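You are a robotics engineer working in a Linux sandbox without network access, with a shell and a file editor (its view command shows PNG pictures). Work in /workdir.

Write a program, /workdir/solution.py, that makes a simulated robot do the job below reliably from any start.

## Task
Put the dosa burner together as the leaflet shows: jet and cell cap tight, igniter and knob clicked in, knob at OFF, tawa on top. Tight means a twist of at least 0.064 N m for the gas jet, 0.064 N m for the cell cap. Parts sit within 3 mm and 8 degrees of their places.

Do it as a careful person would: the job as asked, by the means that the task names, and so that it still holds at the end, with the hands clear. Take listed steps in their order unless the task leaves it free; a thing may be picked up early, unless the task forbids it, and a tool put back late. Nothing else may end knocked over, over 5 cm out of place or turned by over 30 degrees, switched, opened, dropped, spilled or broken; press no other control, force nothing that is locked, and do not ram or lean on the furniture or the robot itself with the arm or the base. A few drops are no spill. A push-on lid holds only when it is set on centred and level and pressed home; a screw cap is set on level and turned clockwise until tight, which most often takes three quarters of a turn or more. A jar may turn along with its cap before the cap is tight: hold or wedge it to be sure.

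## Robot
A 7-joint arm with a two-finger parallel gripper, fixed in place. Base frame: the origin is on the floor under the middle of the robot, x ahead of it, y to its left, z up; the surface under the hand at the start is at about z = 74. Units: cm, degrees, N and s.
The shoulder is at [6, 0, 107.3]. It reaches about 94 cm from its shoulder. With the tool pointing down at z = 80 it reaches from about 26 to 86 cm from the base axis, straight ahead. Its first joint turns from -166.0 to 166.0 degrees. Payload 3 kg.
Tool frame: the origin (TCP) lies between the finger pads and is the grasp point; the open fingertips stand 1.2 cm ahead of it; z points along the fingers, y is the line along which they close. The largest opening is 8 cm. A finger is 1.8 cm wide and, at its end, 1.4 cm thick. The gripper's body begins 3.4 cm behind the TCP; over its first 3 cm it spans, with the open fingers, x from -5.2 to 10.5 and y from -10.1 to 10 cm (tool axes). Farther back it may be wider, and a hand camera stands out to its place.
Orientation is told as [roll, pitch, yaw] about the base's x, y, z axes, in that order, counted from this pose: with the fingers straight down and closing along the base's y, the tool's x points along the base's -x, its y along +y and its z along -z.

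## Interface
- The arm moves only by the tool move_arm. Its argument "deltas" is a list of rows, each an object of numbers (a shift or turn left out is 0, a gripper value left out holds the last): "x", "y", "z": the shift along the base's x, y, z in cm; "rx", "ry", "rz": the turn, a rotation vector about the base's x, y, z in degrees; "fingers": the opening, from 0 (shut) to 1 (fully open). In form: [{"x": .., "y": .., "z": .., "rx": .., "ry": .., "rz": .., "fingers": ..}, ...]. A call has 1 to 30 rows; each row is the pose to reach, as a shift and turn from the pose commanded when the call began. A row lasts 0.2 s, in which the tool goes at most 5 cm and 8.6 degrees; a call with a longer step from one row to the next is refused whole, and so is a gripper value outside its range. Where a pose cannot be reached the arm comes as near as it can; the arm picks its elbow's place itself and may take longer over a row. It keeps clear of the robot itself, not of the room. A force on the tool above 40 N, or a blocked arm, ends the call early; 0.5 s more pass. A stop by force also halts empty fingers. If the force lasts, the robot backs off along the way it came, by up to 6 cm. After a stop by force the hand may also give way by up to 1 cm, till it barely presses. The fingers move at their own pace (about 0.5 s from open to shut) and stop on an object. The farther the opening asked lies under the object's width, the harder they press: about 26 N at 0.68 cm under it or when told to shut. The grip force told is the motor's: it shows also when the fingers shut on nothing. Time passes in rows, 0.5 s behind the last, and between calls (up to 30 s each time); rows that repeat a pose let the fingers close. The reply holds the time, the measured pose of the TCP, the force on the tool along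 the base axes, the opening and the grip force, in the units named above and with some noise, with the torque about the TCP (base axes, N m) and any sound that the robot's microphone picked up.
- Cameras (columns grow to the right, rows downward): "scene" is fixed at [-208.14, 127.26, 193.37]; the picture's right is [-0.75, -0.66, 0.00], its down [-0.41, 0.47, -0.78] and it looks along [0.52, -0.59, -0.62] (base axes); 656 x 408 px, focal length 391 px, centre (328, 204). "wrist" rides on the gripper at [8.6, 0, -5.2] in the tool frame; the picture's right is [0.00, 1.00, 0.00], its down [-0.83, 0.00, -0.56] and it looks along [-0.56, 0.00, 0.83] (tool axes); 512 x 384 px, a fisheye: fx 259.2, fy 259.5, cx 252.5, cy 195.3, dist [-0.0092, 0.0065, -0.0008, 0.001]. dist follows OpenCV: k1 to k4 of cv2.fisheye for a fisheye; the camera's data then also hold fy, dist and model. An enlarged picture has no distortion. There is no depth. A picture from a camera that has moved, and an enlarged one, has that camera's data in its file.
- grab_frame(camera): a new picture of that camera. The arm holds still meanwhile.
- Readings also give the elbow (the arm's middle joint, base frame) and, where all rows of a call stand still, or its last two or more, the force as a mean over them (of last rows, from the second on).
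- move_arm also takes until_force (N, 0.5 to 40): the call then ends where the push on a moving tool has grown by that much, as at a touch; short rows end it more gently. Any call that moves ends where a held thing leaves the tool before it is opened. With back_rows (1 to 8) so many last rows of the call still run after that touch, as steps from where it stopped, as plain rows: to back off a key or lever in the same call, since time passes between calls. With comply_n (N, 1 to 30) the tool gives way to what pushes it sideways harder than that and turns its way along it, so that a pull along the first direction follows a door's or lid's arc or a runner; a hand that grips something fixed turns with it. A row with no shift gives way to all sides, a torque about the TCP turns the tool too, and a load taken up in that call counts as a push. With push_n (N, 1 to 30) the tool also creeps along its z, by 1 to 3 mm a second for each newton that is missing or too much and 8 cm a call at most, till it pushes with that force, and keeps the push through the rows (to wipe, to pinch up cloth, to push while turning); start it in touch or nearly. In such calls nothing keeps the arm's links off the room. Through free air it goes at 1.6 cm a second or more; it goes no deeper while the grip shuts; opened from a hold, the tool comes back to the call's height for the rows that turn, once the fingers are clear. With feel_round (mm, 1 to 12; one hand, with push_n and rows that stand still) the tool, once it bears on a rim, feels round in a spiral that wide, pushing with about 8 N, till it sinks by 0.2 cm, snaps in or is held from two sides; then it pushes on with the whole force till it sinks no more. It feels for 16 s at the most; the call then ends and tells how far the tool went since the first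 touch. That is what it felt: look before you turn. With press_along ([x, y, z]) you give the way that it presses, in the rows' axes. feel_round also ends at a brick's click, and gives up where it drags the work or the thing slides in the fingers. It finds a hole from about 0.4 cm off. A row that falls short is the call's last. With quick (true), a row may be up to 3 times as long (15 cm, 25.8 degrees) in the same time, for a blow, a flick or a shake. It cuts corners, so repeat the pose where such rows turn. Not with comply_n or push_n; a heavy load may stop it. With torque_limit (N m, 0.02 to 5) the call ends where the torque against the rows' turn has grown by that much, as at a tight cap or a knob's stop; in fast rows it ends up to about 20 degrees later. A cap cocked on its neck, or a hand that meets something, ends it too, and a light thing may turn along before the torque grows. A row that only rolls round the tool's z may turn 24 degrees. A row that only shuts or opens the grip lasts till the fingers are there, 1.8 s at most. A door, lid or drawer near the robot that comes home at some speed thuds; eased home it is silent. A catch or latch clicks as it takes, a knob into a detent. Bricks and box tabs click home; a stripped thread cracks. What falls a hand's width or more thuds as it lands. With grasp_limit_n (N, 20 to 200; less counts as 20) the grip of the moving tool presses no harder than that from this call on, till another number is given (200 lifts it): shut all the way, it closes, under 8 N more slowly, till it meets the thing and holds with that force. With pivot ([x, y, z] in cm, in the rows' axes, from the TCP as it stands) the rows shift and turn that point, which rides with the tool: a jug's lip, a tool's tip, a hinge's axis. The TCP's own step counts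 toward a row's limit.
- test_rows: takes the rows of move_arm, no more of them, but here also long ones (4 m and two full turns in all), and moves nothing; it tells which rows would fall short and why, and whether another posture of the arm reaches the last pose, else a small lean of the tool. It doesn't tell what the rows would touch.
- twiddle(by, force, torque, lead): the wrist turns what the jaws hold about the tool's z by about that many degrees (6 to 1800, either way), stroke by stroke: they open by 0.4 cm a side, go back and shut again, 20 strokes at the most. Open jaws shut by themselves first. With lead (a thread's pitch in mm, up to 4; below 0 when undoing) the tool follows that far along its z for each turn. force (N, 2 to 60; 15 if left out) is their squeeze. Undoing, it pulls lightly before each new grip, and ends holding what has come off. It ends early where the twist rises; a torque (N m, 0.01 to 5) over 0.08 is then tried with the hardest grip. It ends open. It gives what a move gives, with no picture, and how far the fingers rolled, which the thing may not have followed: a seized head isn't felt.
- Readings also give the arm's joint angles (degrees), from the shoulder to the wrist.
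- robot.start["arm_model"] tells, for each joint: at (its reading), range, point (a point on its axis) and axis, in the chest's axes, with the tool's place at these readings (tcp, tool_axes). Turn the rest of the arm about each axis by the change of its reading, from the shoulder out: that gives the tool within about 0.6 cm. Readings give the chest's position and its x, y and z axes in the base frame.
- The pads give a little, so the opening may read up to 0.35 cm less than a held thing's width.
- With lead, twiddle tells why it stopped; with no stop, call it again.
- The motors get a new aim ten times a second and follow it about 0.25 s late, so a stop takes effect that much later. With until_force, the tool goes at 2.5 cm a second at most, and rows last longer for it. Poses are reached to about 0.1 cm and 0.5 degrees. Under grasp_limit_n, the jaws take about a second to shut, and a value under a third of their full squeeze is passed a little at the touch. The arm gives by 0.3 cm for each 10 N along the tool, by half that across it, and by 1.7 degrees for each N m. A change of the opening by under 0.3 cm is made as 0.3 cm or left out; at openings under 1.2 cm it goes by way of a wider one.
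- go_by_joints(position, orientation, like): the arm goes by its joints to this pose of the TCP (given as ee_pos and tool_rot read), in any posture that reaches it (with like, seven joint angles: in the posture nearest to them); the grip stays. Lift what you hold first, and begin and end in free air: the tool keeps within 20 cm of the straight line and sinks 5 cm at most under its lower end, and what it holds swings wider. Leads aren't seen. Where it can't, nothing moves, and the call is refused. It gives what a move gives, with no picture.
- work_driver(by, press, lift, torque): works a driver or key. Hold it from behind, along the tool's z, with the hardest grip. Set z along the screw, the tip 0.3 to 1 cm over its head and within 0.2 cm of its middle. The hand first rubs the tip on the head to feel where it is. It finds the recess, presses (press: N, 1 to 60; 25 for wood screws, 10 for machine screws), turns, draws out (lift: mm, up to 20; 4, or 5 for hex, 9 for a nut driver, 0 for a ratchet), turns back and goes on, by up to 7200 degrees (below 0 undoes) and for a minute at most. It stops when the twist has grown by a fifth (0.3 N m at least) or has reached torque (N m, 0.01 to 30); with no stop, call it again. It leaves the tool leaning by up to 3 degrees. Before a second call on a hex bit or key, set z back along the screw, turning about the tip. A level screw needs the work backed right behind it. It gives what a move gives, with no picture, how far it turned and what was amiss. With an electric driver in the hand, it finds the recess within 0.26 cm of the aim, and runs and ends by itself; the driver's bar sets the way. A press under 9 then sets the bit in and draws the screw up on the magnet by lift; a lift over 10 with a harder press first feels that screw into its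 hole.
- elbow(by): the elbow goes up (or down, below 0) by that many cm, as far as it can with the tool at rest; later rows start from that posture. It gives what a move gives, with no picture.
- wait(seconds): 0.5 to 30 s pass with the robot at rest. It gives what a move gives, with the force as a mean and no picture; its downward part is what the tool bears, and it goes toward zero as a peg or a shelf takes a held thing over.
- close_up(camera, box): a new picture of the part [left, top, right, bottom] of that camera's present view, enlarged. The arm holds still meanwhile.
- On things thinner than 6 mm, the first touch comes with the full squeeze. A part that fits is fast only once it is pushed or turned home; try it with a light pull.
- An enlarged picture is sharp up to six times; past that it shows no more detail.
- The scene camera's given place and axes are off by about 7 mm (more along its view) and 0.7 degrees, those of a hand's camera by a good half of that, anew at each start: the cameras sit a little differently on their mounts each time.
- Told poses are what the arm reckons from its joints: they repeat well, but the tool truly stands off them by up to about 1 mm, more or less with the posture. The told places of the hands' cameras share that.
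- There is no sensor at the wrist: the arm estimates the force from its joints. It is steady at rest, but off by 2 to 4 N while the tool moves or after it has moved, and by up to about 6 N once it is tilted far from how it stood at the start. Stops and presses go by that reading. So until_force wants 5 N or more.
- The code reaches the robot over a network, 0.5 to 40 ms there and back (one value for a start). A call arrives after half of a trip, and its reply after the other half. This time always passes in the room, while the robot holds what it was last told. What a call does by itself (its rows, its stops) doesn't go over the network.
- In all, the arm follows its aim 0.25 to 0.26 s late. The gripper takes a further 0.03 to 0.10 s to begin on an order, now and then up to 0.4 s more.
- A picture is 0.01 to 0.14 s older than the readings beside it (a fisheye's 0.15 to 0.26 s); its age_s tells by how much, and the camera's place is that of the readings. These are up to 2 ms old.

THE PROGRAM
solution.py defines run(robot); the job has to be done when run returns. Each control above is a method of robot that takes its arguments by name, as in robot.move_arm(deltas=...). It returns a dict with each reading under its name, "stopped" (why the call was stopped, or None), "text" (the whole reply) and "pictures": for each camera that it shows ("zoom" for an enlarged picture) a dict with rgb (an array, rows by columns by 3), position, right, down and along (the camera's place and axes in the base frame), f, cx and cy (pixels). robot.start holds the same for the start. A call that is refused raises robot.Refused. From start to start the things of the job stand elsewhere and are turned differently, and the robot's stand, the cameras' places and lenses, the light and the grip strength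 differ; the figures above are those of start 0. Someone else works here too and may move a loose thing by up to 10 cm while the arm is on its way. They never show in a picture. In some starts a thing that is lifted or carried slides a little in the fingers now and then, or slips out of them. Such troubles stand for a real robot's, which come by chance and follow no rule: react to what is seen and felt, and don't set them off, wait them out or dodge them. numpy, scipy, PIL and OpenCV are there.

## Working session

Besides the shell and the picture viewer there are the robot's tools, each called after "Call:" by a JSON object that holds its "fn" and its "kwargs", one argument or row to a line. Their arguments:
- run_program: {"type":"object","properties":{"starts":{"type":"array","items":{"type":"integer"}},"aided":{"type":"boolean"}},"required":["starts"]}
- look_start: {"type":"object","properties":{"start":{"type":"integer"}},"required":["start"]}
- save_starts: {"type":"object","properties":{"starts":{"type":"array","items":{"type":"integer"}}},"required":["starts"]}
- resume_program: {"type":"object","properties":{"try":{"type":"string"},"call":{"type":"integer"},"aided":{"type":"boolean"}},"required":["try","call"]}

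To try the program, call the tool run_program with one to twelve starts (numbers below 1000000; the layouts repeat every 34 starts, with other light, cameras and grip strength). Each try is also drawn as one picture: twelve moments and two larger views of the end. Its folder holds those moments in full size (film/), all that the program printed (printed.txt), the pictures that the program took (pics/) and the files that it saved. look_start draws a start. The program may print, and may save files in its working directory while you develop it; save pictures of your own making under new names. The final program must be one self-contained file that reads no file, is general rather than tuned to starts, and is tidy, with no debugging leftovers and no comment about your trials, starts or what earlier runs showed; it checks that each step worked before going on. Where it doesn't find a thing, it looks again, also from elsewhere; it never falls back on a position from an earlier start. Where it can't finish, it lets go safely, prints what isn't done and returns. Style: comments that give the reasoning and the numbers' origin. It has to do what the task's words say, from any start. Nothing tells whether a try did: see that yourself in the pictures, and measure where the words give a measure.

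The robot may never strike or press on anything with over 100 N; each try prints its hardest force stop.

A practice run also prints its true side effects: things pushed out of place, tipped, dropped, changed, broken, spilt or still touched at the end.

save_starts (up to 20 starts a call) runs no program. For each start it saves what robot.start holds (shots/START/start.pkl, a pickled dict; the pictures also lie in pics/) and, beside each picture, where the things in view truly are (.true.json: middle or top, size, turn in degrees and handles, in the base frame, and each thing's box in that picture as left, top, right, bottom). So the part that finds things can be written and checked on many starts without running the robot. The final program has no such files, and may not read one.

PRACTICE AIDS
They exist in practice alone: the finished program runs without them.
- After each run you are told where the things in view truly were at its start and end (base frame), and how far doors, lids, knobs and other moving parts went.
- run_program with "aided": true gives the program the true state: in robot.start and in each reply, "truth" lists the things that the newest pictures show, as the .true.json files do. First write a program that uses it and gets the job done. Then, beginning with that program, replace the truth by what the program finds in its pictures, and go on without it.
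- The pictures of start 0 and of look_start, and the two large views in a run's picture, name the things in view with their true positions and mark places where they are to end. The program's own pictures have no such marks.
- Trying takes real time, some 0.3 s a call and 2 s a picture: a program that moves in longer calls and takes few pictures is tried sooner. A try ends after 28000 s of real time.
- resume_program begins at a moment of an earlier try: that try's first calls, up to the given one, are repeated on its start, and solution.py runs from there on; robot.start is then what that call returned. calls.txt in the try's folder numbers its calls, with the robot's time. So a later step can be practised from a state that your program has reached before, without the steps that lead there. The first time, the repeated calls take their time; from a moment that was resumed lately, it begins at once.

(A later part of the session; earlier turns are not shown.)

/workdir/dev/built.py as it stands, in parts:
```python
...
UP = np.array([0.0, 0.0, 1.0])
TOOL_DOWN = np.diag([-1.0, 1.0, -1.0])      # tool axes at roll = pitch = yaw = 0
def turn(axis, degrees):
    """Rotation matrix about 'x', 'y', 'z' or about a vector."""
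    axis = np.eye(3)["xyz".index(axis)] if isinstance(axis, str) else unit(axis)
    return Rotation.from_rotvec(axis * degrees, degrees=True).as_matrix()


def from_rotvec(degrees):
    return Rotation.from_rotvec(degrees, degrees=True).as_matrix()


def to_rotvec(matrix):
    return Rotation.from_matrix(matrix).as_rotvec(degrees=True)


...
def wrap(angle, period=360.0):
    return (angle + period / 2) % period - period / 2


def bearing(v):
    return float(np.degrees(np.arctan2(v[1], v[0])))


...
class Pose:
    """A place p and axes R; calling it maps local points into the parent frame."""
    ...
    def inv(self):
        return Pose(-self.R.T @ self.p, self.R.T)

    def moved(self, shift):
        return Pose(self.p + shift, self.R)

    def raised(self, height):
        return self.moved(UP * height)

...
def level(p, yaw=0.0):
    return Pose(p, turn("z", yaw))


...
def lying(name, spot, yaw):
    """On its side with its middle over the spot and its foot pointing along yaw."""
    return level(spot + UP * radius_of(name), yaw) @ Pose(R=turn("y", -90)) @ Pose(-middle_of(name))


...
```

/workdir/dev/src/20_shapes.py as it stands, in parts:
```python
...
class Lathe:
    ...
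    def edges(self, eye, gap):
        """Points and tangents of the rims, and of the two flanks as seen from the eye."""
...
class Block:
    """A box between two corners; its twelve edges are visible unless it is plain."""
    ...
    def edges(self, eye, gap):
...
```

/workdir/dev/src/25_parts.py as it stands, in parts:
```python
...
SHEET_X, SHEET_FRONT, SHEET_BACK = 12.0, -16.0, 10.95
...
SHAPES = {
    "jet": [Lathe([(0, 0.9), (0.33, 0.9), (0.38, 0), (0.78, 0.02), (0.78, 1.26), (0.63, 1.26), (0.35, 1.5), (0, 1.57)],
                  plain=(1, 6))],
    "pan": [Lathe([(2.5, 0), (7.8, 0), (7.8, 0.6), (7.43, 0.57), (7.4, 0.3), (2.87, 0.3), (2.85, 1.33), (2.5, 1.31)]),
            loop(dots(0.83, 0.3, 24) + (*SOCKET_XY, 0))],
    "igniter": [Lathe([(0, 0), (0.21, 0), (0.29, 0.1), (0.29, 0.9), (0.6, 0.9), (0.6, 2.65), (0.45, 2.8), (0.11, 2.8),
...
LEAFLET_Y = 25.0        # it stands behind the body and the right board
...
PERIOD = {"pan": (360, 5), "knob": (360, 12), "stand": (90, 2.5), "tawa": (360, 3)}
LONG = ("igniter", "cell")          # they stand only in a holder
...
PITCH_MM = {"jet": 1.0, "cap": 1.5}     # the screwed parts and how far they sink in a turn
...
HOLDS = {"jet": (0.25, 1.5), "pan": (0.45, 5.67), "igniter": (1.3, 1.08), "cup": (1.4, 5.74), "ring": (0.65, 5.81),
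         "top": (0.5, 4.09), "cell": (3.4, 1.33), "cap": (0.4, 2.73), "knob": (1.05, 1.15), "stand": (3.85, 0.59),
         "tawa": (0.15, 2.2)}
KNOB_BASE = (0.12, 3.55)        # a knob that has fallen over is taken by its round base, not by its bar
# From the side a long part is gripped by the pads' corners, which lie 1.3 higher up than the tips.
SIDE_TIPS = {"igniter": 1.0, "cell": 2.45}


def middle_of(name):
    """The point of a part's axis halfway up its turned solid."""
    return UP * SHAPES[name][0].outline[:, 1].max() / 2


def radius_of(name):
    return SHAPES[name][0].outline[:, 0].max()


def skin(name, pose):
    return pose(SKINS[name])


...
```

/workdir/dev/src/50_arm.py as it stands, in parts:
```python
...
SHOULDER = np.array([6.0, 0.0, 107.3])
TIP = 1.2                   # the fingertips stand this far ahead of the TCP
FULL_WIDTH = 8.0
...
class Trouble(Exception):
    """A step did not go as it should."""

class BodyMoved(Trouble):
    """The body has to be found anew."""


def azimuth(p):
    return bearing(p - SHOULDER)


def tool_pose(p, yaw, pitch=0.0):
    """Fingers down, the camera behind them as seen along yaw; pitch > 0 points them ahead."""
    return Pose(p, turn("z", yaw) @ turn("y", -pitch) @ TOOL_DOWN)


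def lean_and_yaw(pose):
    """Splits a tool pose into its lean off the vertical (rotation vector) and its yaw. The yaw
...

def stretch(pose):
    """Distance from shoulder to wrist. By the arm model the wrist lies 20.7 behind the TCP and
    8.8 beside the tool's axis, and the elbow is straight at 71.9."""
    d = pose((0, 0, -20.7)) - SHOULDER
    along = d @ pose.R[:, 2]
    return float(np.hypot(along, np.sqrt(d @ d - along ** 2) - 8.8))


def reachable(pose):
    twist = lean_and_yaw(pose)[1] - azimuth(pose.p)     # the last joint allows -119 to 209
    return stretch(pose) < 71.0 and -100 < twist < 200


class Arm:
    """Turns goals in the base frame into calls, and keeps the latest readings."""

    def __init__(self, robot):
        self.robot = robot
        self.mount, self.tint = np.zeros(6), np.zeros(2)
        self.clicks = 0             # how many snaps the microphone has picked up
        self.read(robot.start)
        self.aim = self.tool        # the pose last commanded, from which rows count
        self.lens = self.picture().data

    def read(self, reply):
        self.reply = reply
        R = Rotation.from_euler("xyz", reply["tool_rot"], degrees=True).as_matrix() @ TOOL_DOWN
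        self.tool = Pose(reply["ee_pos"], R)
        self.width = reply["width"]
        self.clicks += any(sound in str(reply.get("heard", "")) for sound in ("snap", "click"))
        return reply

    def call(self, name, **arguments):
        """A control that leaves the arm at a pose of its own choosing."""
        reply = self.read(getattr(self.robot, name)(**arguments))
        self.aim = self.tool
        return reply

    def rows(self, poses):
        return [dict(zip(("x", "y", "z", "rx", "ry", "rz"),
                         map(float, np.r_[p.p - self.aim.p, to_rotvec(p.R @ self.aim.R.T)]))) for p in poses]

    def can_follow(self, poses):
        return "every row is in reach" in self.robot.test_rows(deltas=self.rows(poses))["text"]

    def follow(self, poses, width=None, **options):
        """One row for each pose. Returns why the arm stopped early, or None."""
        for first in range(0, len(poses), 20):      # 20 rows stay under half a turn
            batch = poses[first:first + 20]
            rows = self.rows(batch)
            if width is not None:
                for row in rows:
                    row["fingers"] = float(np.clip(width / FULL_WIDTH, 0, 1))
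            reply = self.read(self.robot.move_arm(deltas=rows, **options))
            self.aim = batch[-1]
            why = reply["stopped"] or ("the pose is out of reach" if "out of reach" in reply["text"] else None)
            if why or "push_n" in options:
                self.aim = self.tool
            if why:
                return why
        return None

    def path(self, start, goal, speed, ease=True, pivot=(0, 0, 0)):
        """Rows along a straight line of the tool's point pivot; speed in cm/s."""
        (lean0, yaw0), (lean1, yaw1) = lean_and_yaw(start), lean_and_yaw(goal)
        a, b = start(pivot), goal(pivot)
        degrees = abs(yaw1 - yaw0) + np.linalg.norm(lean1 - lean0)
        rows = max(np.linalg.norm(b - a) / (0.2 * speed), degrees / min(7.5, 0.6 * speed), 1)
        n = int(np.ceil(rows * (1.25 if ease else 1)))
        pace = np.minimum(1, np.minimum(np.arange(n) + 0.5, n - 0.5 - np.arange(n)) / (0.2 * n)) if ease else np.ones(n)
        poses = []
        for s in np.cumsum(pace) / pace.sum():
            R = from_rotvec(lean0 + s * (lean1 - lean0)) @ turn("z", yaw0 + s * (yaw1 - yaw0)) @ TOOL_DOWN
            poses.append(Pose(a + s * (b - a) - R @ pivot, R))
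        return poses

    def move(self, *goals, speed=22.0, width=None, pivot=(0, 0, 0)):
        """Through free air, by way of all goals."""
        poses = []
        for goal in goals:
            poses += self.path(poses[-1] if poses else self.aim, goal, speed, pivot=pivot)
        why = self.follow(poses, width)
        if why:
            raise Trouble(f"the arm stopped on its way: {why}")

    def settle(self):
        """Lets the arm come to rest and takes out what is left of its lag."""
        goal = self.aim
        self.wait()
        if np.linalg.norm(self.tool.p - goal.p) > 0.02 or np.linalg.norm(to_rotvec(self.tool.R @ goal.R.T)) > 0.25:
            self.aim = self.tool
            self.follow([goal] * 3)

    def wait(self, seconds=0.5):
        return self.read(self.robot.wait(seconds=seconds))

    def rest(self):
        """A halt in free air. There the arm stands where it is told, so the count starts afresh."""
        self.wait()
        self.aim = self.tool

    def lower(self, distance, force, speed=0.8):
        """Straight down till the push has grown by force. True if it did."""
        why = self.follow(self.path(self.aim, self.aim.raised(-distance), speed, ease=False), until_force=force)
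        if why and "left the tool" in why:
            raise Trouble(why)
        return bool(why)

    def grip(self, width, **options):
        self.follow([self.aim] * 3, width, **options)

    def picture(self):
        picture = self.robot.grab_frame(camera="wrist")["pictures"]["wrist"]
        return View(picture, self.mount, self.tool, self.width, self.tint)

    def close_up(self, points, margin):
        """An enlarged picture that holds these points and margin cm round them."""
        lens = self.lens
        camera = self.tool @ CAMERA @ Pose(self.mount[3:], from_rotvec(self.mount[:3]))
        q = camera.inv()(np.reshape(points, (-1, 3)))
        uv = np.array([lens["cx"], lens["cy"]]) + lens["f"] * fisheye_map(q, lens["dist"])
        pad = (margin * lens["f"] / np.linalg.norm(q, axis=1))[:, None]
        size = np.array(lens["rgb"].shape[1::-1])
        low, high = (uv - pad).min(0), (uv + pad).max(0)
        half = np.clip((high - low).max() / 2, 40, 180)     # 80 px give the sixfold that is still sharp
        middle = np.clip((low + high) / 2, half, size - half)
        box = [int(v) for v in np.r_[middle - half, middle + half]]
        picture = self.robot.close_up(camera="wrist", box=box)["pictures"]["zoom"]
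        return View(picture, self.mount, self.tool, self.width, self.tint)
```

```bash
cd /workdir; cut -c1-190 runs/027_start11/trace.txt | head -150; ls runs | tail -30
```

```text
19 body True (array([48.2 , 43.91, 81.25]), -46.2) [-0.16 -0.13 -0.19  0.07 -0.1   0.62] [-0.06  0.02]
26 survey cup[-19.  -1.] knob[ 36. -11.] jet[-24.  -3.] cell[37. -4.] stand[-34.   6.] tawa[27. 10.] igniter[-19.   9.] cap[ 19. -11.] pan[-34. -14.] ring[-19.  -9.] MISSING {'top'}
30 exam jet  [-24.04  -2.99  -6.52] tilt 0.6 yaw 46.2 m 0.60 T [-23.9  -3.1  -6.2] 0 2 
      grasp twist -98 lean 12 open 2.9 cost 1.5 room 0.82
34 look2 jet [-23.96  -3.09  -6.24] tilt 0.8 yaw 46.2 m 0.58
41 held jet 1.51
45 inhand jet  [-0.01  0.04  0.04] [-0.05  1.03 -0.03] m 0.51
      body True [-0.03 -0.01] 0.70 n 272
45 inserted False [0.07 0.01 3.4 ] tilt 0.7 yaw 119.9 twist -2
48   lower True [ -0.05 -12.32  -0.1 ] tilt 0.2 yaw 123.0 [0.1, -1.0, 2.1]
55 exam jet  [ -0.08 -12.27  -0.2 ] tilt 1.5 yaw 46.2 m 0.56 T [  0.  -12.3  -0. ] 0 79 
      grasp twist 7 lean 0 open 2.9 cost 0.0 room 0.98
58 look2 jet [ -0.07 -12.31  -0.1 ] tilt 1.0 yaw 46.2 m 0.53
65 held jet 1.51
68 inhand jet  [-0.01  0.    0.03] [0.02 0.38 0.  ] m 0.53
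      body True [0.01 0.06] 0.64 n 309
72   lower True [0.05 0.05 2.13] tilt 0.1 yaw 39.8 [0.8, -1.2, 0.8]
72 inserted True [0.05 0.05 2.13] tilt 0.1 yaw 39.8 twist 1
      73 twiddle 360.0 84.86 None 
      74 twiddle 360.0 84.79 None 
      75 twiddle 360.0 84.69 None 
      76 twiddle 100.0 84.67 the twist at the wrist rose to the torque asked for 
      body True [0.07 0.05] 0.67 n 500
82 exam jet  [-0.    0.03  1.5 ] tilt 1.2 yaw 0.0 m 0.61 T [ 0.  -0.   1.5] 0 -54 
82 ===== jet True t=216
86 exam pan  [-33.78 -14.68  -6.31] tilt 0.2 yaw 5.3 m 0.55 T [-33.8 -14.7  -6.2] 0 6 
      grasp twist -3 lean 0 open 7.1 cost 0.0 room 3.00
89 look2 pan [-33.74 -14.76  -6.19] tilt 0.4 yaw 5.6 m 0.46
96 held pan 5.62
100 inhand pan  [-0.04  0.02 -0.06] [-0.12 -0.27  0.1 ] m 0.31
      body True [ 0.02 -0.04] 0.58 n 82
103   lower True [-0.02  0.05  0.03] tilt 0.1 yaw 0.1 [-0.3, -1.1, 0.8]
103 inserted True [-0.02  0.05  0.03] tilt 0.1 yaw 0.1 twist 28
      body True [-0.02  0.  ] 0.63 n 198
      body True [0. 0.] 0.63 n 198
110 exam pan  [-0.    0.03 -0.02] tilt 0.2 yaw 0.4 m 0.39 T [-0.   0.1 -0. ] 0 0 
110 ===== pan True t=250
114 exam igniter  [-19.68   8.52  -5.94] tilt 0.4 yaw 46.2 m 0.60 T [-19.7   8.5  -6. ] 0 2 holder [-19.68   8.51  -6.25]
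      grasp twist 23 lean 0 open 2.5 cost 0.0 room 0.48
117 look2 igniter [-19.67   8.49  -5.85] tilt 0.5 yaw 46.2 m 0.43
124 held igniter 1.12
127 inhand igniter  [-0.03  0.05  0.06] [-0.01 -0.32 -0.02] m 0.49
      body True [-0.02  0.04] 0.76 n 178
131   lower True [-0.03  4.3   0.8 ] tilt 0.5 yaw 8.1 [-0.1, -1.0, -0.2]
      132 move_arm {'push_n': 9, 'feel_round': 2, 'press_along': [0, 0, -1]} [51.27, 46.66, 83.97] [-1.4, -2.4, 1.5]  stopped in row 5: it sank and bears again, or is held from two sides; th
133 inserted True [0.04 4.08 0.16] tilt 0.6 yaw 8.3 twist 0
      body True [ 0.05 -0.05] 0.78 n 209
140 exam igniter  [0.   4.27 0.27] tilt 0.4 yaw 8.3 m 0.70 T [-0.   4.3  0.2] 0 -31 
146   lower True tips 2.98 [-0.2, -1.4, 1.6]
      147 move_arm {'push_n': 15} [51.35, 46.9, 85.29] [-3.6, -3.4, 14.6] snap 
      body True [-0.02 -0.  ] 0.77 n 204
153 exam igniter  [-0.    4.25  0.14] tilt 0.2 yaw 8.3 m 0.66 T [0.  4.3 0. ] 0 -32 
153 ===== igniter True t=305
157 exam cup  [-19.15  -0.6   -6.35] tilt 0.8 yaw 46.2 m 0.60 T [-19.1  -0.7  -6.2] 0 2 
      grasp twist -82 lean 0 open 7.1 cost 0.0 room 0.60
160 look2 cup [-19.12  -0.63  -6.28] tilt 0.4 yaw 46.2 m 0.53
167 held cup 5.74
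170 inhand cup  [-0.03  0.04 -0.02] [ 0.45 -0.41  0.02] m 0.43
      body True [0.01 0.04] 0.70 n 279
174   lower True [-0.01  0.03  0.57] tilt 0.3 yaw 112.1 [1.0, -1.8, 0.8]
174 inserted True [-0.01  0.03  0.57] tilt 0.3 yaw 112.1 twist 2
      body True [-0.    0.02] 0.71 n 355
181 exam cup  [0.   0.01 0.52] tilt 0.2 yaw 112.1 m 0.62 T [ 0.  -0.   0.5] 0 68 
181 ===== cup True t=340
185 exam ring  [-18.77  -9.3   -6.21] tilt 0.6 yaw 46.2 m 0.59 T [-18.7  -9.3  -6.2] 0 2 
      grasp twist -96 lean 0 open 7.2 cost 0.0 room 0.72
188 look2 ring [-18.76  -9.29  -6.25] tilt 0.4 yaw 46.2 m 0.59
195 held ring 5.8
198 inhand ring  [-0.01  0.05  0.02] [-0.31 -0.29 -0.02] m 0.44
      body True [-0.   -0.03] 0.72 n 369
202   lower True [0.01 0.01 2.45] tilt 0.0 yaw 120.1 [-0.4, -1.5, 0.2]
202 inserted True [0.01 0.01 2.45] tilt 0.0 yaw 120.1 twist -2
      body True [ 0.02 -0.01] 0.67 n 390
209 exam ring  [ 0.05 -0.01  2.46] tilt 0.1 yaw 120.1 m 0.59 T [0.1 0.1 2.5] 0 76 
209 ===== ring True t=376
216 exam top  [-18.15 -17.27  -6.21] tilt 0.1 yaw 46.2 m 0.65 T [-18.2 -17.2  -6.2] 0 2 
      grasp twist -99 lean 0 open 5.5 cost 0.0 room 1.06
219 look2 top [-18.16 -17.25  -6.23] tilt 0.3 yaw 46.2 m 0.61
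226 held top 4.11
229 inhand top  [-0.01  0.06 -0.06] [ 0.02 -0.17  0.03] m 0.40
      body True [0.02 0.03] 0.68 n 253
233   lower True [-0.02 -0.    3.74] tilt 0.1 yaw 120.0 [-0.2, -0.9, 2.4]
233 inserted True [-0.02 -0.    3.74] tilt 0.1 yaw 120.0 twist -2
      body True [-0.01 -0.03] 0.75 n 405
240 exam top  [-0.01  0.02  3.6 ] tilt 0.2 yaw 120.0 m 0.62 T [-0.   0.1  3.5] 0 76 
240 ===== top True t=414
244 exam cell  [36.78 -3.68 -6.25] tilt 0.6 yaw 46.2 m 0.66 T [36.8 -3.7 -6.2] 0 1 holder [36.77 -3.7  -6.25]
      grasp twist -1 lean 0 open 2.7 cost 0.0 room 2.21
247 look2 cell [36.79 -3.69 -6.27] tilt 0.5 yaw 46.2 m 0.68
254 held cell 1.33
258 inhand cell  [ 0.04  0.05 -0.02] [ 0.36 -0.67  0.01] m 0.57
      body True [-0.05 -0.03] 0.61 n 99
263   lower False [ -7.17 -12.34  -2.36] tilt 0.6 yaw 87.6 [0.3, 0.4, 0.0]
263 inserted True [ -7.17 -12.34  -2.36] tilt 0.6 yaw 87.6 twist -2
      body True [0.03 0.02] 0.80 n 112
270 exam cell  [ -7.2  -12.33  -3.67] tilt 0.3 yaw 87.6 m 0.48 T [ -7.2 -12.4  -3.7] 0 42 holder [36.79 -3.69 -6.25]
270 ===== cell True t=452
274 exam cap  [ 19.41 -10.53  -6.33] tilt 0.3 yaw 45.8 m 0.49 T [ 19.4 -10.6  -6.2] 0 1 
      grasp twist 106 lean 0 open 4.1 cost 0.0 room 2.00
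277 look2 cap [ 19.41 -10.59  -6.27] tilt 0.6 yaw 45.4 m 0.45
284 held cap 2.75
287 inhand cap  [-0.    0.03 -0.07] [ 0.1   1.13 -0.02] m 0.41
      body True [-0.01  0.04] 0.59 n 133
291   lower True [ -7.17 -12.27   0.51] tilt 0.1 yaw -32.1 [1.2, -1.8, 0.2]
291 inserted True [ -7.17 -12.27   0.51] tilt 0.1 yaw -32.1 twist -1
      292 twiddle 360.0 83.14 None 
      293 twiddle 360.0 83.04 None 
      294 twiddle 323.0 82.93 the twist at the wrist rose to the torque asked for 
      body True [-0.07  0.06] 0.31 n 29
300 exam cap  [ -7.14 -12.34  -0.3 ] tilt 1.7 yaw -0.3 m 0.39 T [ -7.1 -12.5  -0. ] 0 -72 
300 ===== cap True t=582
304 exam knob  [ 36.28 -11.42  -6.12] tilt 2.5 yaw -0.6 m 0.45 T [ 36.3 -11.3  -6.2] 0 1 
      grasp twist 34 lean 0 open 2.5 cost 0.0 room 1.96
307 look2 knob [ 36.31 -11.33  -6.22] tilt 1.4 yaw 0.2 m 0.63
314 held knob 1.15
317 inhand knob  [-0.03  0.04 -0.02] [ 0.08  1.65 -0.15] m 0.64
      body True [ 0.07 -0.07] 0.59 n 110
321   lower True [  7.2  -12.32   0.93] tilt 0.1 yaw 0.1 [0.5, -1.3, 1.6]
      322 move_arm {'push_n': 9, 'feel_round': 2, 'press_along': [0, 0, -1]} [44.41, 30.03, 83.88] [0.5, -2.0, 4.0]  stopped in row 5: it sank and bears again, or is held from two sides; the
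323 inserted True [  7.26 -12.42   0.36] tilt 0.7 yaw 0.1 twist 6
      body True [0. 0.] 0.61 n 17
      body True [0. 0.] 0.61 n 17
330 exam knob  [  7.23 -12.36   0.36] tilt 0.6 yaw -0.5 m 0.59 T [  7.3 -12.4   0.2] 0 0 
336   lower True tips 2.78 [0.3, -0.6, 1.9]
      337 move_arm {'push_n': 15} [44.44, 30.11, 85.2] [-3.2, -3.5, 14.9]  
      338 move_arm {'push_n': 23} [44.41, 30.11, 85.11] [-5.5, -4.4, 21.9] snap 
      body True [0. 0.] 0.59 n 18
      body True [0. 0.] 0.59 n 18
344 exam knob  [  7.22 -12.37   0.22] tilt 0.6 yaw -0.5 m 0.61 T [  7.3 -12.4   0.2] 0 0 
344 ===== knob True t=638
348 exam stand  [-34.56   6.05  -6.18] tilt 0.2 yaw 92.2 m 0.50 T [-34.6   6.1  -6.2] 0 2 
      grasp twist 19 lean 0 open 2.0 cost 0.0 room 3.00
351 look2 stand [-34.57   6.06  -6.2 ] tilt 0.1 yaw 92.2 m 0.54
358 held stand 0.6
362 inhand stand  [-0.01 -0.   -0.08] [-0.09 -0.35  0.09] m 0.53
      body True [ 0.05 -0.08] 0.64 n 301
366   lower True [0.   0.03 0.07] tilt 0.4 yaw 90.4 [0.5, -1.1, -1.1]
366 inserted True [0.   0.03 0.07] tilt 0.4 yaw 90.4 twist 46
      body True [0.03 0.01] 0.66 n 523
      body True [0. 0.] 0.66 n 522
373 exam stand  [-0.03  0.02  0.03] tilt 0.2 yaw 90.3 m 0.53 T [-0.1  0.  -0. ] 0 0 
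373 ===== stand True t=676
377 exam tawa  [26.97  9.79 -6.19] tilt 0.2 yaw -89.0 m 0.53 T [27.   9.8 -6.2] 0 -89 
      grasp twist 24 lean 8 open 3.6 cost 0.0 room 3.00
380 look2 tawa [26.99  9.8  -6.09] tilt 0.3 yaw -89.1 m 0.23
387 held tawa 2.21
393   lower True [-0.03  0.06  6.36] tilt 1.4 yaw -38.9 [-1.1, -1.7, -2.2]
393 inserted True [-0.03  0.06  6.36] tilt 1.4 yaw -38.9 twist 59
      body True [ 0.05 -0.05] 0.69 n 52
      body True [ 0. -0.] 0.69 n 52
016_start0
017_start0
018_start0
019_start0
020_start0
021_start0
022_start0
023_start0
024_start0
024_start1
024_start10
024_start11
024_start2
024_start3
024_start4
024_start5
024_start6
024_start7
024_start8
024_start9
025_start0
026_start0
026_start11
026_start3
027_start0
027_start1
027_start11
027_start3
027_start5
027_start8
```

View /workdir/start0/pics/000_wrist.png

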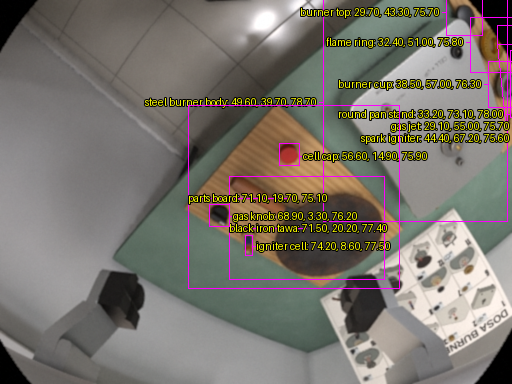

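```bash
cd /workdir; python3 - <<'EOF'
import re
p='dev/src/50_arm.py'; s=open(p).read()
s=s.replace('''class BodyMoved(Trouble):
    """The body has to be found anew."""


''','')
s=s.replace('''def stretch(pose):''','''def lean_of(pose):
    return 180 - pose.tilt


def twist_of(pose):
    return lean_and_yaw(pose)[1] - azimuth(pose.p)


def stretch(pose):''')
s=s.replace('''    twist = lean_and_yaw(pose)[1] - azimuth(pose.p)     # the last joint allows -119 to 209
    return stretch(pose) < 71.0 and -100 < twist < 200
''','''    """The last joint allows a twist of -119 to 209 degrees; pointing down, the tool reaches in to 26."""
    return stretch(pose) < 71.0 and -100 < twist_of(pose) < 200 and np.hypot(*pose.p[:2]) > 27


def path(start, goal, speed, ease=True):
    """Poses for the rows along a straight line; speed in cm/s."""
    (lean0, yaw0), (lean1, yaw1) = lean_and_yaw(start), lean_and_yaw(goal)
    degrees = abs(yaw1 - yaw0) + np.linalg.norm(lean1 - lean0)
    rows = max(np.linalg.norm(goal.p - start.p) / (0.2 * speed), degrees / min(7.5, 0.6 * speed), 1)
    n = int(np.ceil(rows * (1.25 if ease else 1)))
    pace = np.minimum(1, np.minimum(np.arange(n) + 0.5, n - 0.5 - np.arange(n)) / (0.2 * n)) if ease else np.ones(n)
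    return [Pose(start.p + s * (goal.p - start.p),
                 from_rotvec(lean0 + s * (lean1 - lean0)) @ turn("z", yaw0 + s * (yaw1 - yaw0)) @ TOOL_DOWN)
            for s in np.cumsum(pace) / pace.sum()]
''')
i=s.index('class Arm:'); j=s.index('    def picture(self):')
s=s[:i]+'''class Arm:
    """Turns goals in the base frame into calls, and keeps the latest readings."""

    def __init__(self, robot):
        self.robot = robot
        self.mount, self.tint = np.zeros(6), np.zeros(2)
        self.clicks = 0             # how many snaps the microphone has picked up
        self.read(robot.start)
        self.aim = self.tool        # the pose last commanded, from which rows count
        self.lens = self.picture().data

    def ask(self, control, **arguments):
        try:
            return getattr(self.robot, control)(**arguments)
        except self.robot.Refused as refusal:
            raise Trouble(f"{control} was refused: {refusal}") from None

    def read(self, reply):
        R = Rotation.from_euler("xyz", reply["tool_rot"], degrees=True).as_matrix() @ TOOL_DOWN
        self.tool, self.width, self.joints = Pose(reply["ee_pos"], R), reply["width"], reply["joint angles"]
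        self.clicks += any(sound in str(reply.get("heard", "")) for sound in ("snap", "click"))
        return reply

    def call(self, control, **arguments):
        """A control that leaves the arm at a pose of its own choosing."""
        reply = self.read(self.ask(control, **arguments))
        self.aim = self.tool
        return reply

    def rows(self, poses):
        return [dict(zip(("x", "y", "z", "rx", "ry", "rz"),
                         map(float, np.r_[p.p - self.aim.p, to_rotvec(p.R @ self.aim.R.T)]))) for p in poses]

    def manages(self, goal):
        """Whether the wrist's joints allow a strong lean, which only the robot can tell."""
        if lean_of(goal) < 20:
            return True
        poses = path(self.aim, goal.raised(8), 22, ease=False)[::-3][::-1] + [goal]
        return "every row is in reach" in self.ask("test_rows", deltas=self.rows(poses))["text"]

    def follow(self, poses, width=None, **options):
        """One row for each pose. Returns why the arm stopped early, or None."""
        for first in range(0, len(poses), 20):      # 20 rows stay under half a turn
            batch = poses[first:first + 20]
            rows = self.rows(batch)
            if width is not None:
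                for row in rows:
                    row["fingers"] = float(np.clip(width / FULL_WIDTH, 0, 1))
            reply = self.read(self.ask("move_arm", deltas=rows, **options))
            why = reply["stopped"] or ("the pose is out of reach" if "out of reach" in reply["text"] else None)
            self.aim = self.tool if why or "push_n" in options else batch[-1]
            if why:
                return why
        return None

    def move(self, *goals, speed=22.0, width=None):
        """Through free air, by way of all goals."""
        poses = []
        for goal in goals:
            poses += path(poses[-1] if poses else self.aim, goal, speed)
        why = self.follow(poses, width)
        if why:
            raise Trouble(f"the arm stopped on its way: {why}")

    def rise_to(self, z):
        if self.aim.p[2] < z:
            self.move(self.aim.raised(z - self.aim.p[2]))

    def wait(self, seconds=0.5):
        self.read(self.ask("wait", seconds=seconds))

    def rest(self):
        """A halt in free air. There the arm stands where it is told, so the count starts afresh."""
        self.wait()
        self.aim = self.tool

    def settle(self):
        """Lets the arm come to rest and takes out what is left of its lag."""
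        goal = self.aim
        self.wait()
        if np.linalg.norm(self.tool.p - goal.p) > 0.02 or np.linalg.norm(to_rotvec(self.tool.R @ goal.R.T)) > 0.25:
            self.aim = self.tool
            self.follow([goal] * 3)

    def lower(self, distance, force, speed=0.8):
        """Straight down till the push has grown by force. True if it did."""
        why = self.follow(path(self.aim, self.aim.raised(-distance), speed, ease=False), until_force=force)
        if why and ("left the tool" in why or "out of reach" in why):
            raise Trouble(why)
        return bool(why)

    def grip(self, width):
        self.follow([self.aim] * 3, width)

    def untangle(self):
        """Long turns and leans swing the elbow out to the side, where the joints meet their stops
        sooner. High above the table the arm goes back to a posture in one upright plane."""
        if abs(self.joints[2]) > 50 or abs(self.joints[4]) > 60:
            heading = azimuth(self.aim.p)
            high = tool_pose(SHOULDER + turn("z", heading) @ (42, 0, 5), heading)
            self.rise_to(100)
            self.move(high)
            self.call("go_by_joints", position=high.p.tolist(), orientation=[0, 0, heading],
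                      like=[heading, -20, 0, 130, 0, 60, 0])

'''+s[j:]
s=s.replace('self.robot.grab_frame(camera="wrist")','self.ask("grab_frame", camera="wrist")').replace('self.robot.close_up(camera="wrist", box=box)','self.ask("close_up", camera="wrist", box=box)')
open(p,'w').write(s)

p='dev/src/25_parts.py'; s=open(p).read()
s=s.replace('''# From the side a long part is gripped by the pads' corners, which lie 1.3 higher up than the tips.
SIDE_TIPS = {"igniter": 1.0, "cell": 2.45}
''','''# With the hand at 45 degrees to a slim part, the pads touch it well above their lowest corner.
SIDE_TIPS = {"jet": 0.12, "igniter": 1.0, "cell": 2.45}
''')
s=s.replace('''def skin(name, pose):''','''def waist_of(name):
    """The height of the middle of a part's widest band."""
    r, z = SHAPES[name][0].outline.T
    band = z[r > r.max() - 0.1]
    return (band.min() + band.max()) / 2


def skin(name, pose):''')
open(p,'w').write(s)
EOF
cat > dev/src/55_room.py <<'EOF'

# ---------------------------------------------------------------- keeping the hand clear

SHEET_RIM = np.concatenate([points for points, _ in Block((-SHEET_X, SHEET_FRONT, -1), (SHEET_X, SHEET_BACK, 0)).edges(UP, 0.7)
                            if points[0, 2] == 0])
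LEAFLET = np.array([(x, LEAFLET_Y, z) for x in range(-10, 50, 2) for z in range(-6, 12, 2)])


def hand_outline(width):
    """The hand as seen from ahead: rectangles (x from, to, y from, to) and how far each reaches
    along z. A finger thickens from 1.4 at its tip to 2.7; then come the palm, the box behind it
    and the camera, all from the robot's description."""
    w = width / 2
    fingers = [(-0.9, 0.9, *sorted((s * w, s * (w + thick))), front)
               for thick, front in ((1.5, TIP), (1.75, 0.9), (2.0, 0.3), (2.3, -0.4), (2.7, -1.2)) for s in (-1, 1)]
    return np.array(fingers + [(-2.2, 2.2, -10.2, 10.2, -3.4), (-3.2, 3.2, -10.2, 10.2, -4.4),
                               (-5.2, 0, -4, 4, -4.4), (0, 10.5, -2.5, 2.5, -4.0)])


def hand_corners(width):
    return np.array([(x, y, front) for *sides, front in hand_outline(width) for x in sides[:2] for y in sides[2:]])


def clearance(tool, width, points):
    """Least distance of the points from the hand, and from its way in along the tool's z; 3 at most."""
    q = tool.inv()(points)
    q = q[(q[:, 2] < TIP + 3) & (np.abs(q[:, 0] - 2.6) < 11) & (np.abs(q[:, 1]) < 13.5)]
    if not len(q):
        return 3.0
    box = hand_outline(width)[:, None]
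    gaps = np.stack([np.maximum(box[..., 0] - q[:, 0], q[:, 0] - box[..., 1]),
                     np.maximum(box[..., 2] - q[:, 1], q[:, 1] - box[..., 3]), q[:, 2] - box[..., 4]])
    return float(min(3.0, np.min(np.linalg.norm(np.maximum(gaps, 0), axis=0) + np.minimum(gaps.max(0), 0))))


def room_for(tool, width, points):
    """Clearance of a hand that comes straight down to a pose."""
    return min(clearance(tool.raised(h), width, points) for h in ((0,) if lean_of(tool) < 3 else (0, 0.8, 2, 4)))


# Ways of doing a thing are compared by costs; 1 is about as bad as a finger that comes within 3 mm of something.
def posture_cost(tool):
    """An upright hand is the most accurate, and the camera was calibrated at little twist."""
    return lean_of(tool) / 45 + abs(twist_of(tool)) / 500 if reachable(tool) else np.inf


def room_cost(room):
    """Things are known to 0.2 cm, so less room than that may be a touch, and -0.2 surely is."""
    return max(0, 1 - room) + 8 * max(0, 0.3 - room) + 0.05 * (3 - room) if room > -0.2 else np.inf


def near(points, spot, distance):
    return points[np.linalg.norm(points[:, :2] - spot[:2], axis=1) < distance]


def within(points, pose, low, high, margin=0.0):
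    """Which points lie over or under the rectangle from low to high in the pose's frame."""
    q = pose.inv()(points)[..., :2]
    return np.all((q > np.subtract(low, margin)) & (q < np.add(high, margin)), axis=-1)


# ---------------------------------------------------------------- ways to take hold

MOST_LEAN = 47      # beyond this the palm meets the surface on which the fingertips stand
UPRIGHT = 35        # a part that is tilted less can be taken as if it stood


class Grasp(NamedTuple):
    held: Pose          # the part in the tool frame, once the fingers are shut
    width: float        # the opening then
    kind: tuple         # grasps of one kind can go to the same goals
    seats: bool         # whether the part can go straight into its seat
    cost: float = 0.0
    skew: float = 0.0   # degrees by which shutting turns the part
    spare: float = 1.4  # how much wider the fingers are on the way in

    def tool(self, pose):
        return pose @ self.held.inv() @ level((0, 0, 0), self.skew)

    @property
    def opening(self):
        return min(FULL_WIDTH, self.width + self.spare + abs(self.skew) / 30)


def pinch(name, slant, tips):
    """The tool in a round part's frame, its z turned by slant from the part's -z towards its x. From
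    the head or the foot the pads' corners stop short of the far end, and from the side short of the
    far flank, so that they miss the surface on which the part stands or lies."""
    s, c = np.sin(np.radians(slant)), np.cos(np.radians(slant))
    past = 0.9 * s      # how far the pads' front edge passes the axis; they are 1.8 wide
    if 45 <= slant <= 135:
        past = min(past, radius_of(name) - 0.1 - 0.9 * abs(c))
    if slant <= 45:
        z = (SIDE_TIPS.get(name, tips) if slant == 45 else tips) + 0.9 * s
    elif slant < 135:
        z = waist_of(name) - past * c / s
    else:
        z = 2 * middle_of(name)[2] - 0.12 - 0.9 * s
    return tool_pose((past, 0, z), 0, slant) @ Pose((0, 0, -TIP))


def round_grasps(name, pose, tips, width, spins=None):
    """Across a diameter. A part that lies is taken with a level line between the fingers."""
    standing = abs(wrap(pose.tilt, 180)) < UPRIGHT
    if spins is None:
        spins = bearing(pose.R.T @ -UP) + np.arange(0, 360, 7.5 if standing else 360)
    for slant in range(0, 181, 15):
        # A screw is turned about the tool's own axis. The others go in slantwise too, but only
        # the long ones straight from lying.
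        seats = slant <= (0 if name in PITCH_MM else 45) and (pose.tilt < UPRIGHT or name in LONG)
        for flip in (0, 180) if slant % 180 or not standing else (0,):
            tool = pinch(name, slant, tips) @ level((0, 0, 0), flip)
            for spin in spins:
                kind = (width, slant, flip, spin if name in PERIOD and seats else 0)
                yield Grasp((level((0, 0, 0), spin) @ tool).inv(), width, kind, seats)


def cramped_grasps(name, grasp):
    """For a slim part that lies close to something: off its middle, askew, or by its two ends."""
    length = 2 * middle_of(name)[2]
    for shift in (0, -0.4, 0.4):
        for skew in (0, -12, 12, -24, 24):
            yield grasp._replace(held=grasp.held.moved((shift, 0, 0)), skew=skew, cost=abs(shift) + abs(skew) / 25)
        ends = level((1.3 * shift, 0, 0), 90) @ grasp.held @ Pose(UP * waist_of(name) - middle_of(name))
        yield Grasp(ends, length - 0.1, (length, *grasp.kind), False, 1.3 + abs(shift))


def grasps(name, pose):
    """All ways to take a part as it stands, with the fingers wide and narrow on their way in."""
    tips, width = HOLDS[name]
    if name == "tawa":
        # The round handle would let 8 N of pan swing down. Held by the flat strap, with the hand
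        # leaning 8 degrees, the handle bears on the camera's housing and the pan hangs level.
        ways = [Grasp((Pose((12.87, 0, 0)) @ level((0, 0, 0), 180) @ pinch(name, 8, tips)).inv(), width, (), True)]
    elif name == "stand":
        # One of its four arms near the inner end, so that the stand hangs nearly level.
        ways = [way._replace(held=way.held @ Pose((-4.7, 0, 0)) @ level((0, 0, 0), arm)) for arm in (45, 135, 225, 315)
                for way in round_grasps(name, pose, tips, width, (0, 180)) if way.kind[1] <= 15]
    elif name == "knob":
        ways = [way._replace(kind=way.kind[:3], seats=False, cost=0.5) for way in round_grasps(name, pose, *KNOB_BASE)]
        ways += [way for way in round_grasps(name, pose, tips, width, (90, 270)) if way.seats]      # by its bar
    else:
        ways = list(round_grasps(name, pose, tips, width))
    ways = [way for way in ways if lean_of(way.tool(pose)) < MOST_LEAN]
    if radius_of(name) < 1.5 and abs(pose.tilt - 90) < 15:
        ways += [other for way in ways if way.kind[1] == 90 for other in cramped_grasps(name, way)]
    return ways + [way._replace(spare=0.8, cost=way.cost + 0.45) for way in ways]
EOF
grep -n "joint angles" runs/027_start11/log.txt | head -2; tail -c 600 runs/027_start11/log.txt; grep -h test_rows runs/02*/log.txt | cut -c1-600 | head -8
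```

```text
34.6, 9.4, 12.3, 101.6, -2.3, 69.2, 1.5]
398 wait   {'seconds': 0.5} => time: 711.3 | ee_pos: [48.22, 43.8, 110.62] | tool_rot: [-0.1, -0.2, 46.1] | contact_force: [0.8, -2.6, -1.2] | mean force: [0.81, -2.54, -1.21] | width: 3.1 [34.6, 9.3, 12.3, 101.6, -2.3, 69.1, 1.4]
399 grab_frame   {'camera': 'wrist'} =>  
400 close_up   {'camera': 'wrist', 'box': [48, 0, 370, 322]} =>  
401 move_arm 2   => time: 714.1 | ee_pos: [48.22, 43.81, 110.62] | tool_rot: [-0.1, -0.2, 46.1] | contact_force: [0.8, -2.6, -1.2] | mean force: [0.8, -2.54, -1.21] | width: 3.1 [34.6, 9.3, 12.3, 101.6, -2.3, 69.1, 1.4]
142 test_rows 2 {'x': -0.4, 'y': -0.62, 'z': -9.02, 'rx': 33.65, 'ry': -30.3, 'rz': 11.54}  => every row is in reach 
138 test_rows 2 {'x': -0.19, 'y': -0.73, 'z': -8.9, 'rx': 39.65, 'ry': -22.96, 'rz': 33.96}  => every row is in reach 
177 test_rows 2 {'x': -0.34, 'y': -0.56, 'z': -8.99, 'rx': 35.52, 'ry': -28.46, 'rz': 18.56}  => every row is in reach 
123 test_rows 2 {'x': -0.03, 'y': -0.75, 'z': -8.96, 'rx': 38.68, 'ry': -23.81, 'rz': 19.1}  => every row is in reach 
112 test_rows 2 {'x': -0.74, 'y': -0.45, 'z': -8.98, 'rx': 29.65, 'ry': -34.1, 'rz': 11.76}  => every row is in reach 
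113 test_rows 2 {'x': -0.64, 'y': -0.72, 'z': -9.02, 'rx': 32.56, 'ry': -31.41, 'rz': 7.83}  => every row is in reach 
327 test_rows 2 {'x': -0.38, 'y': -0.67, 'z': -9.19, 'rx': 34.44, 'ry': -29.32, 'rz': 14.38}  => every row is in reach 
371 test_rows 2 {'x': -0.42, 'y': -0.61, 'z': -9.08, 'rx': 33.34, 'ry': -30.62, 'rz': 10.48}  => every row is in reach 
```

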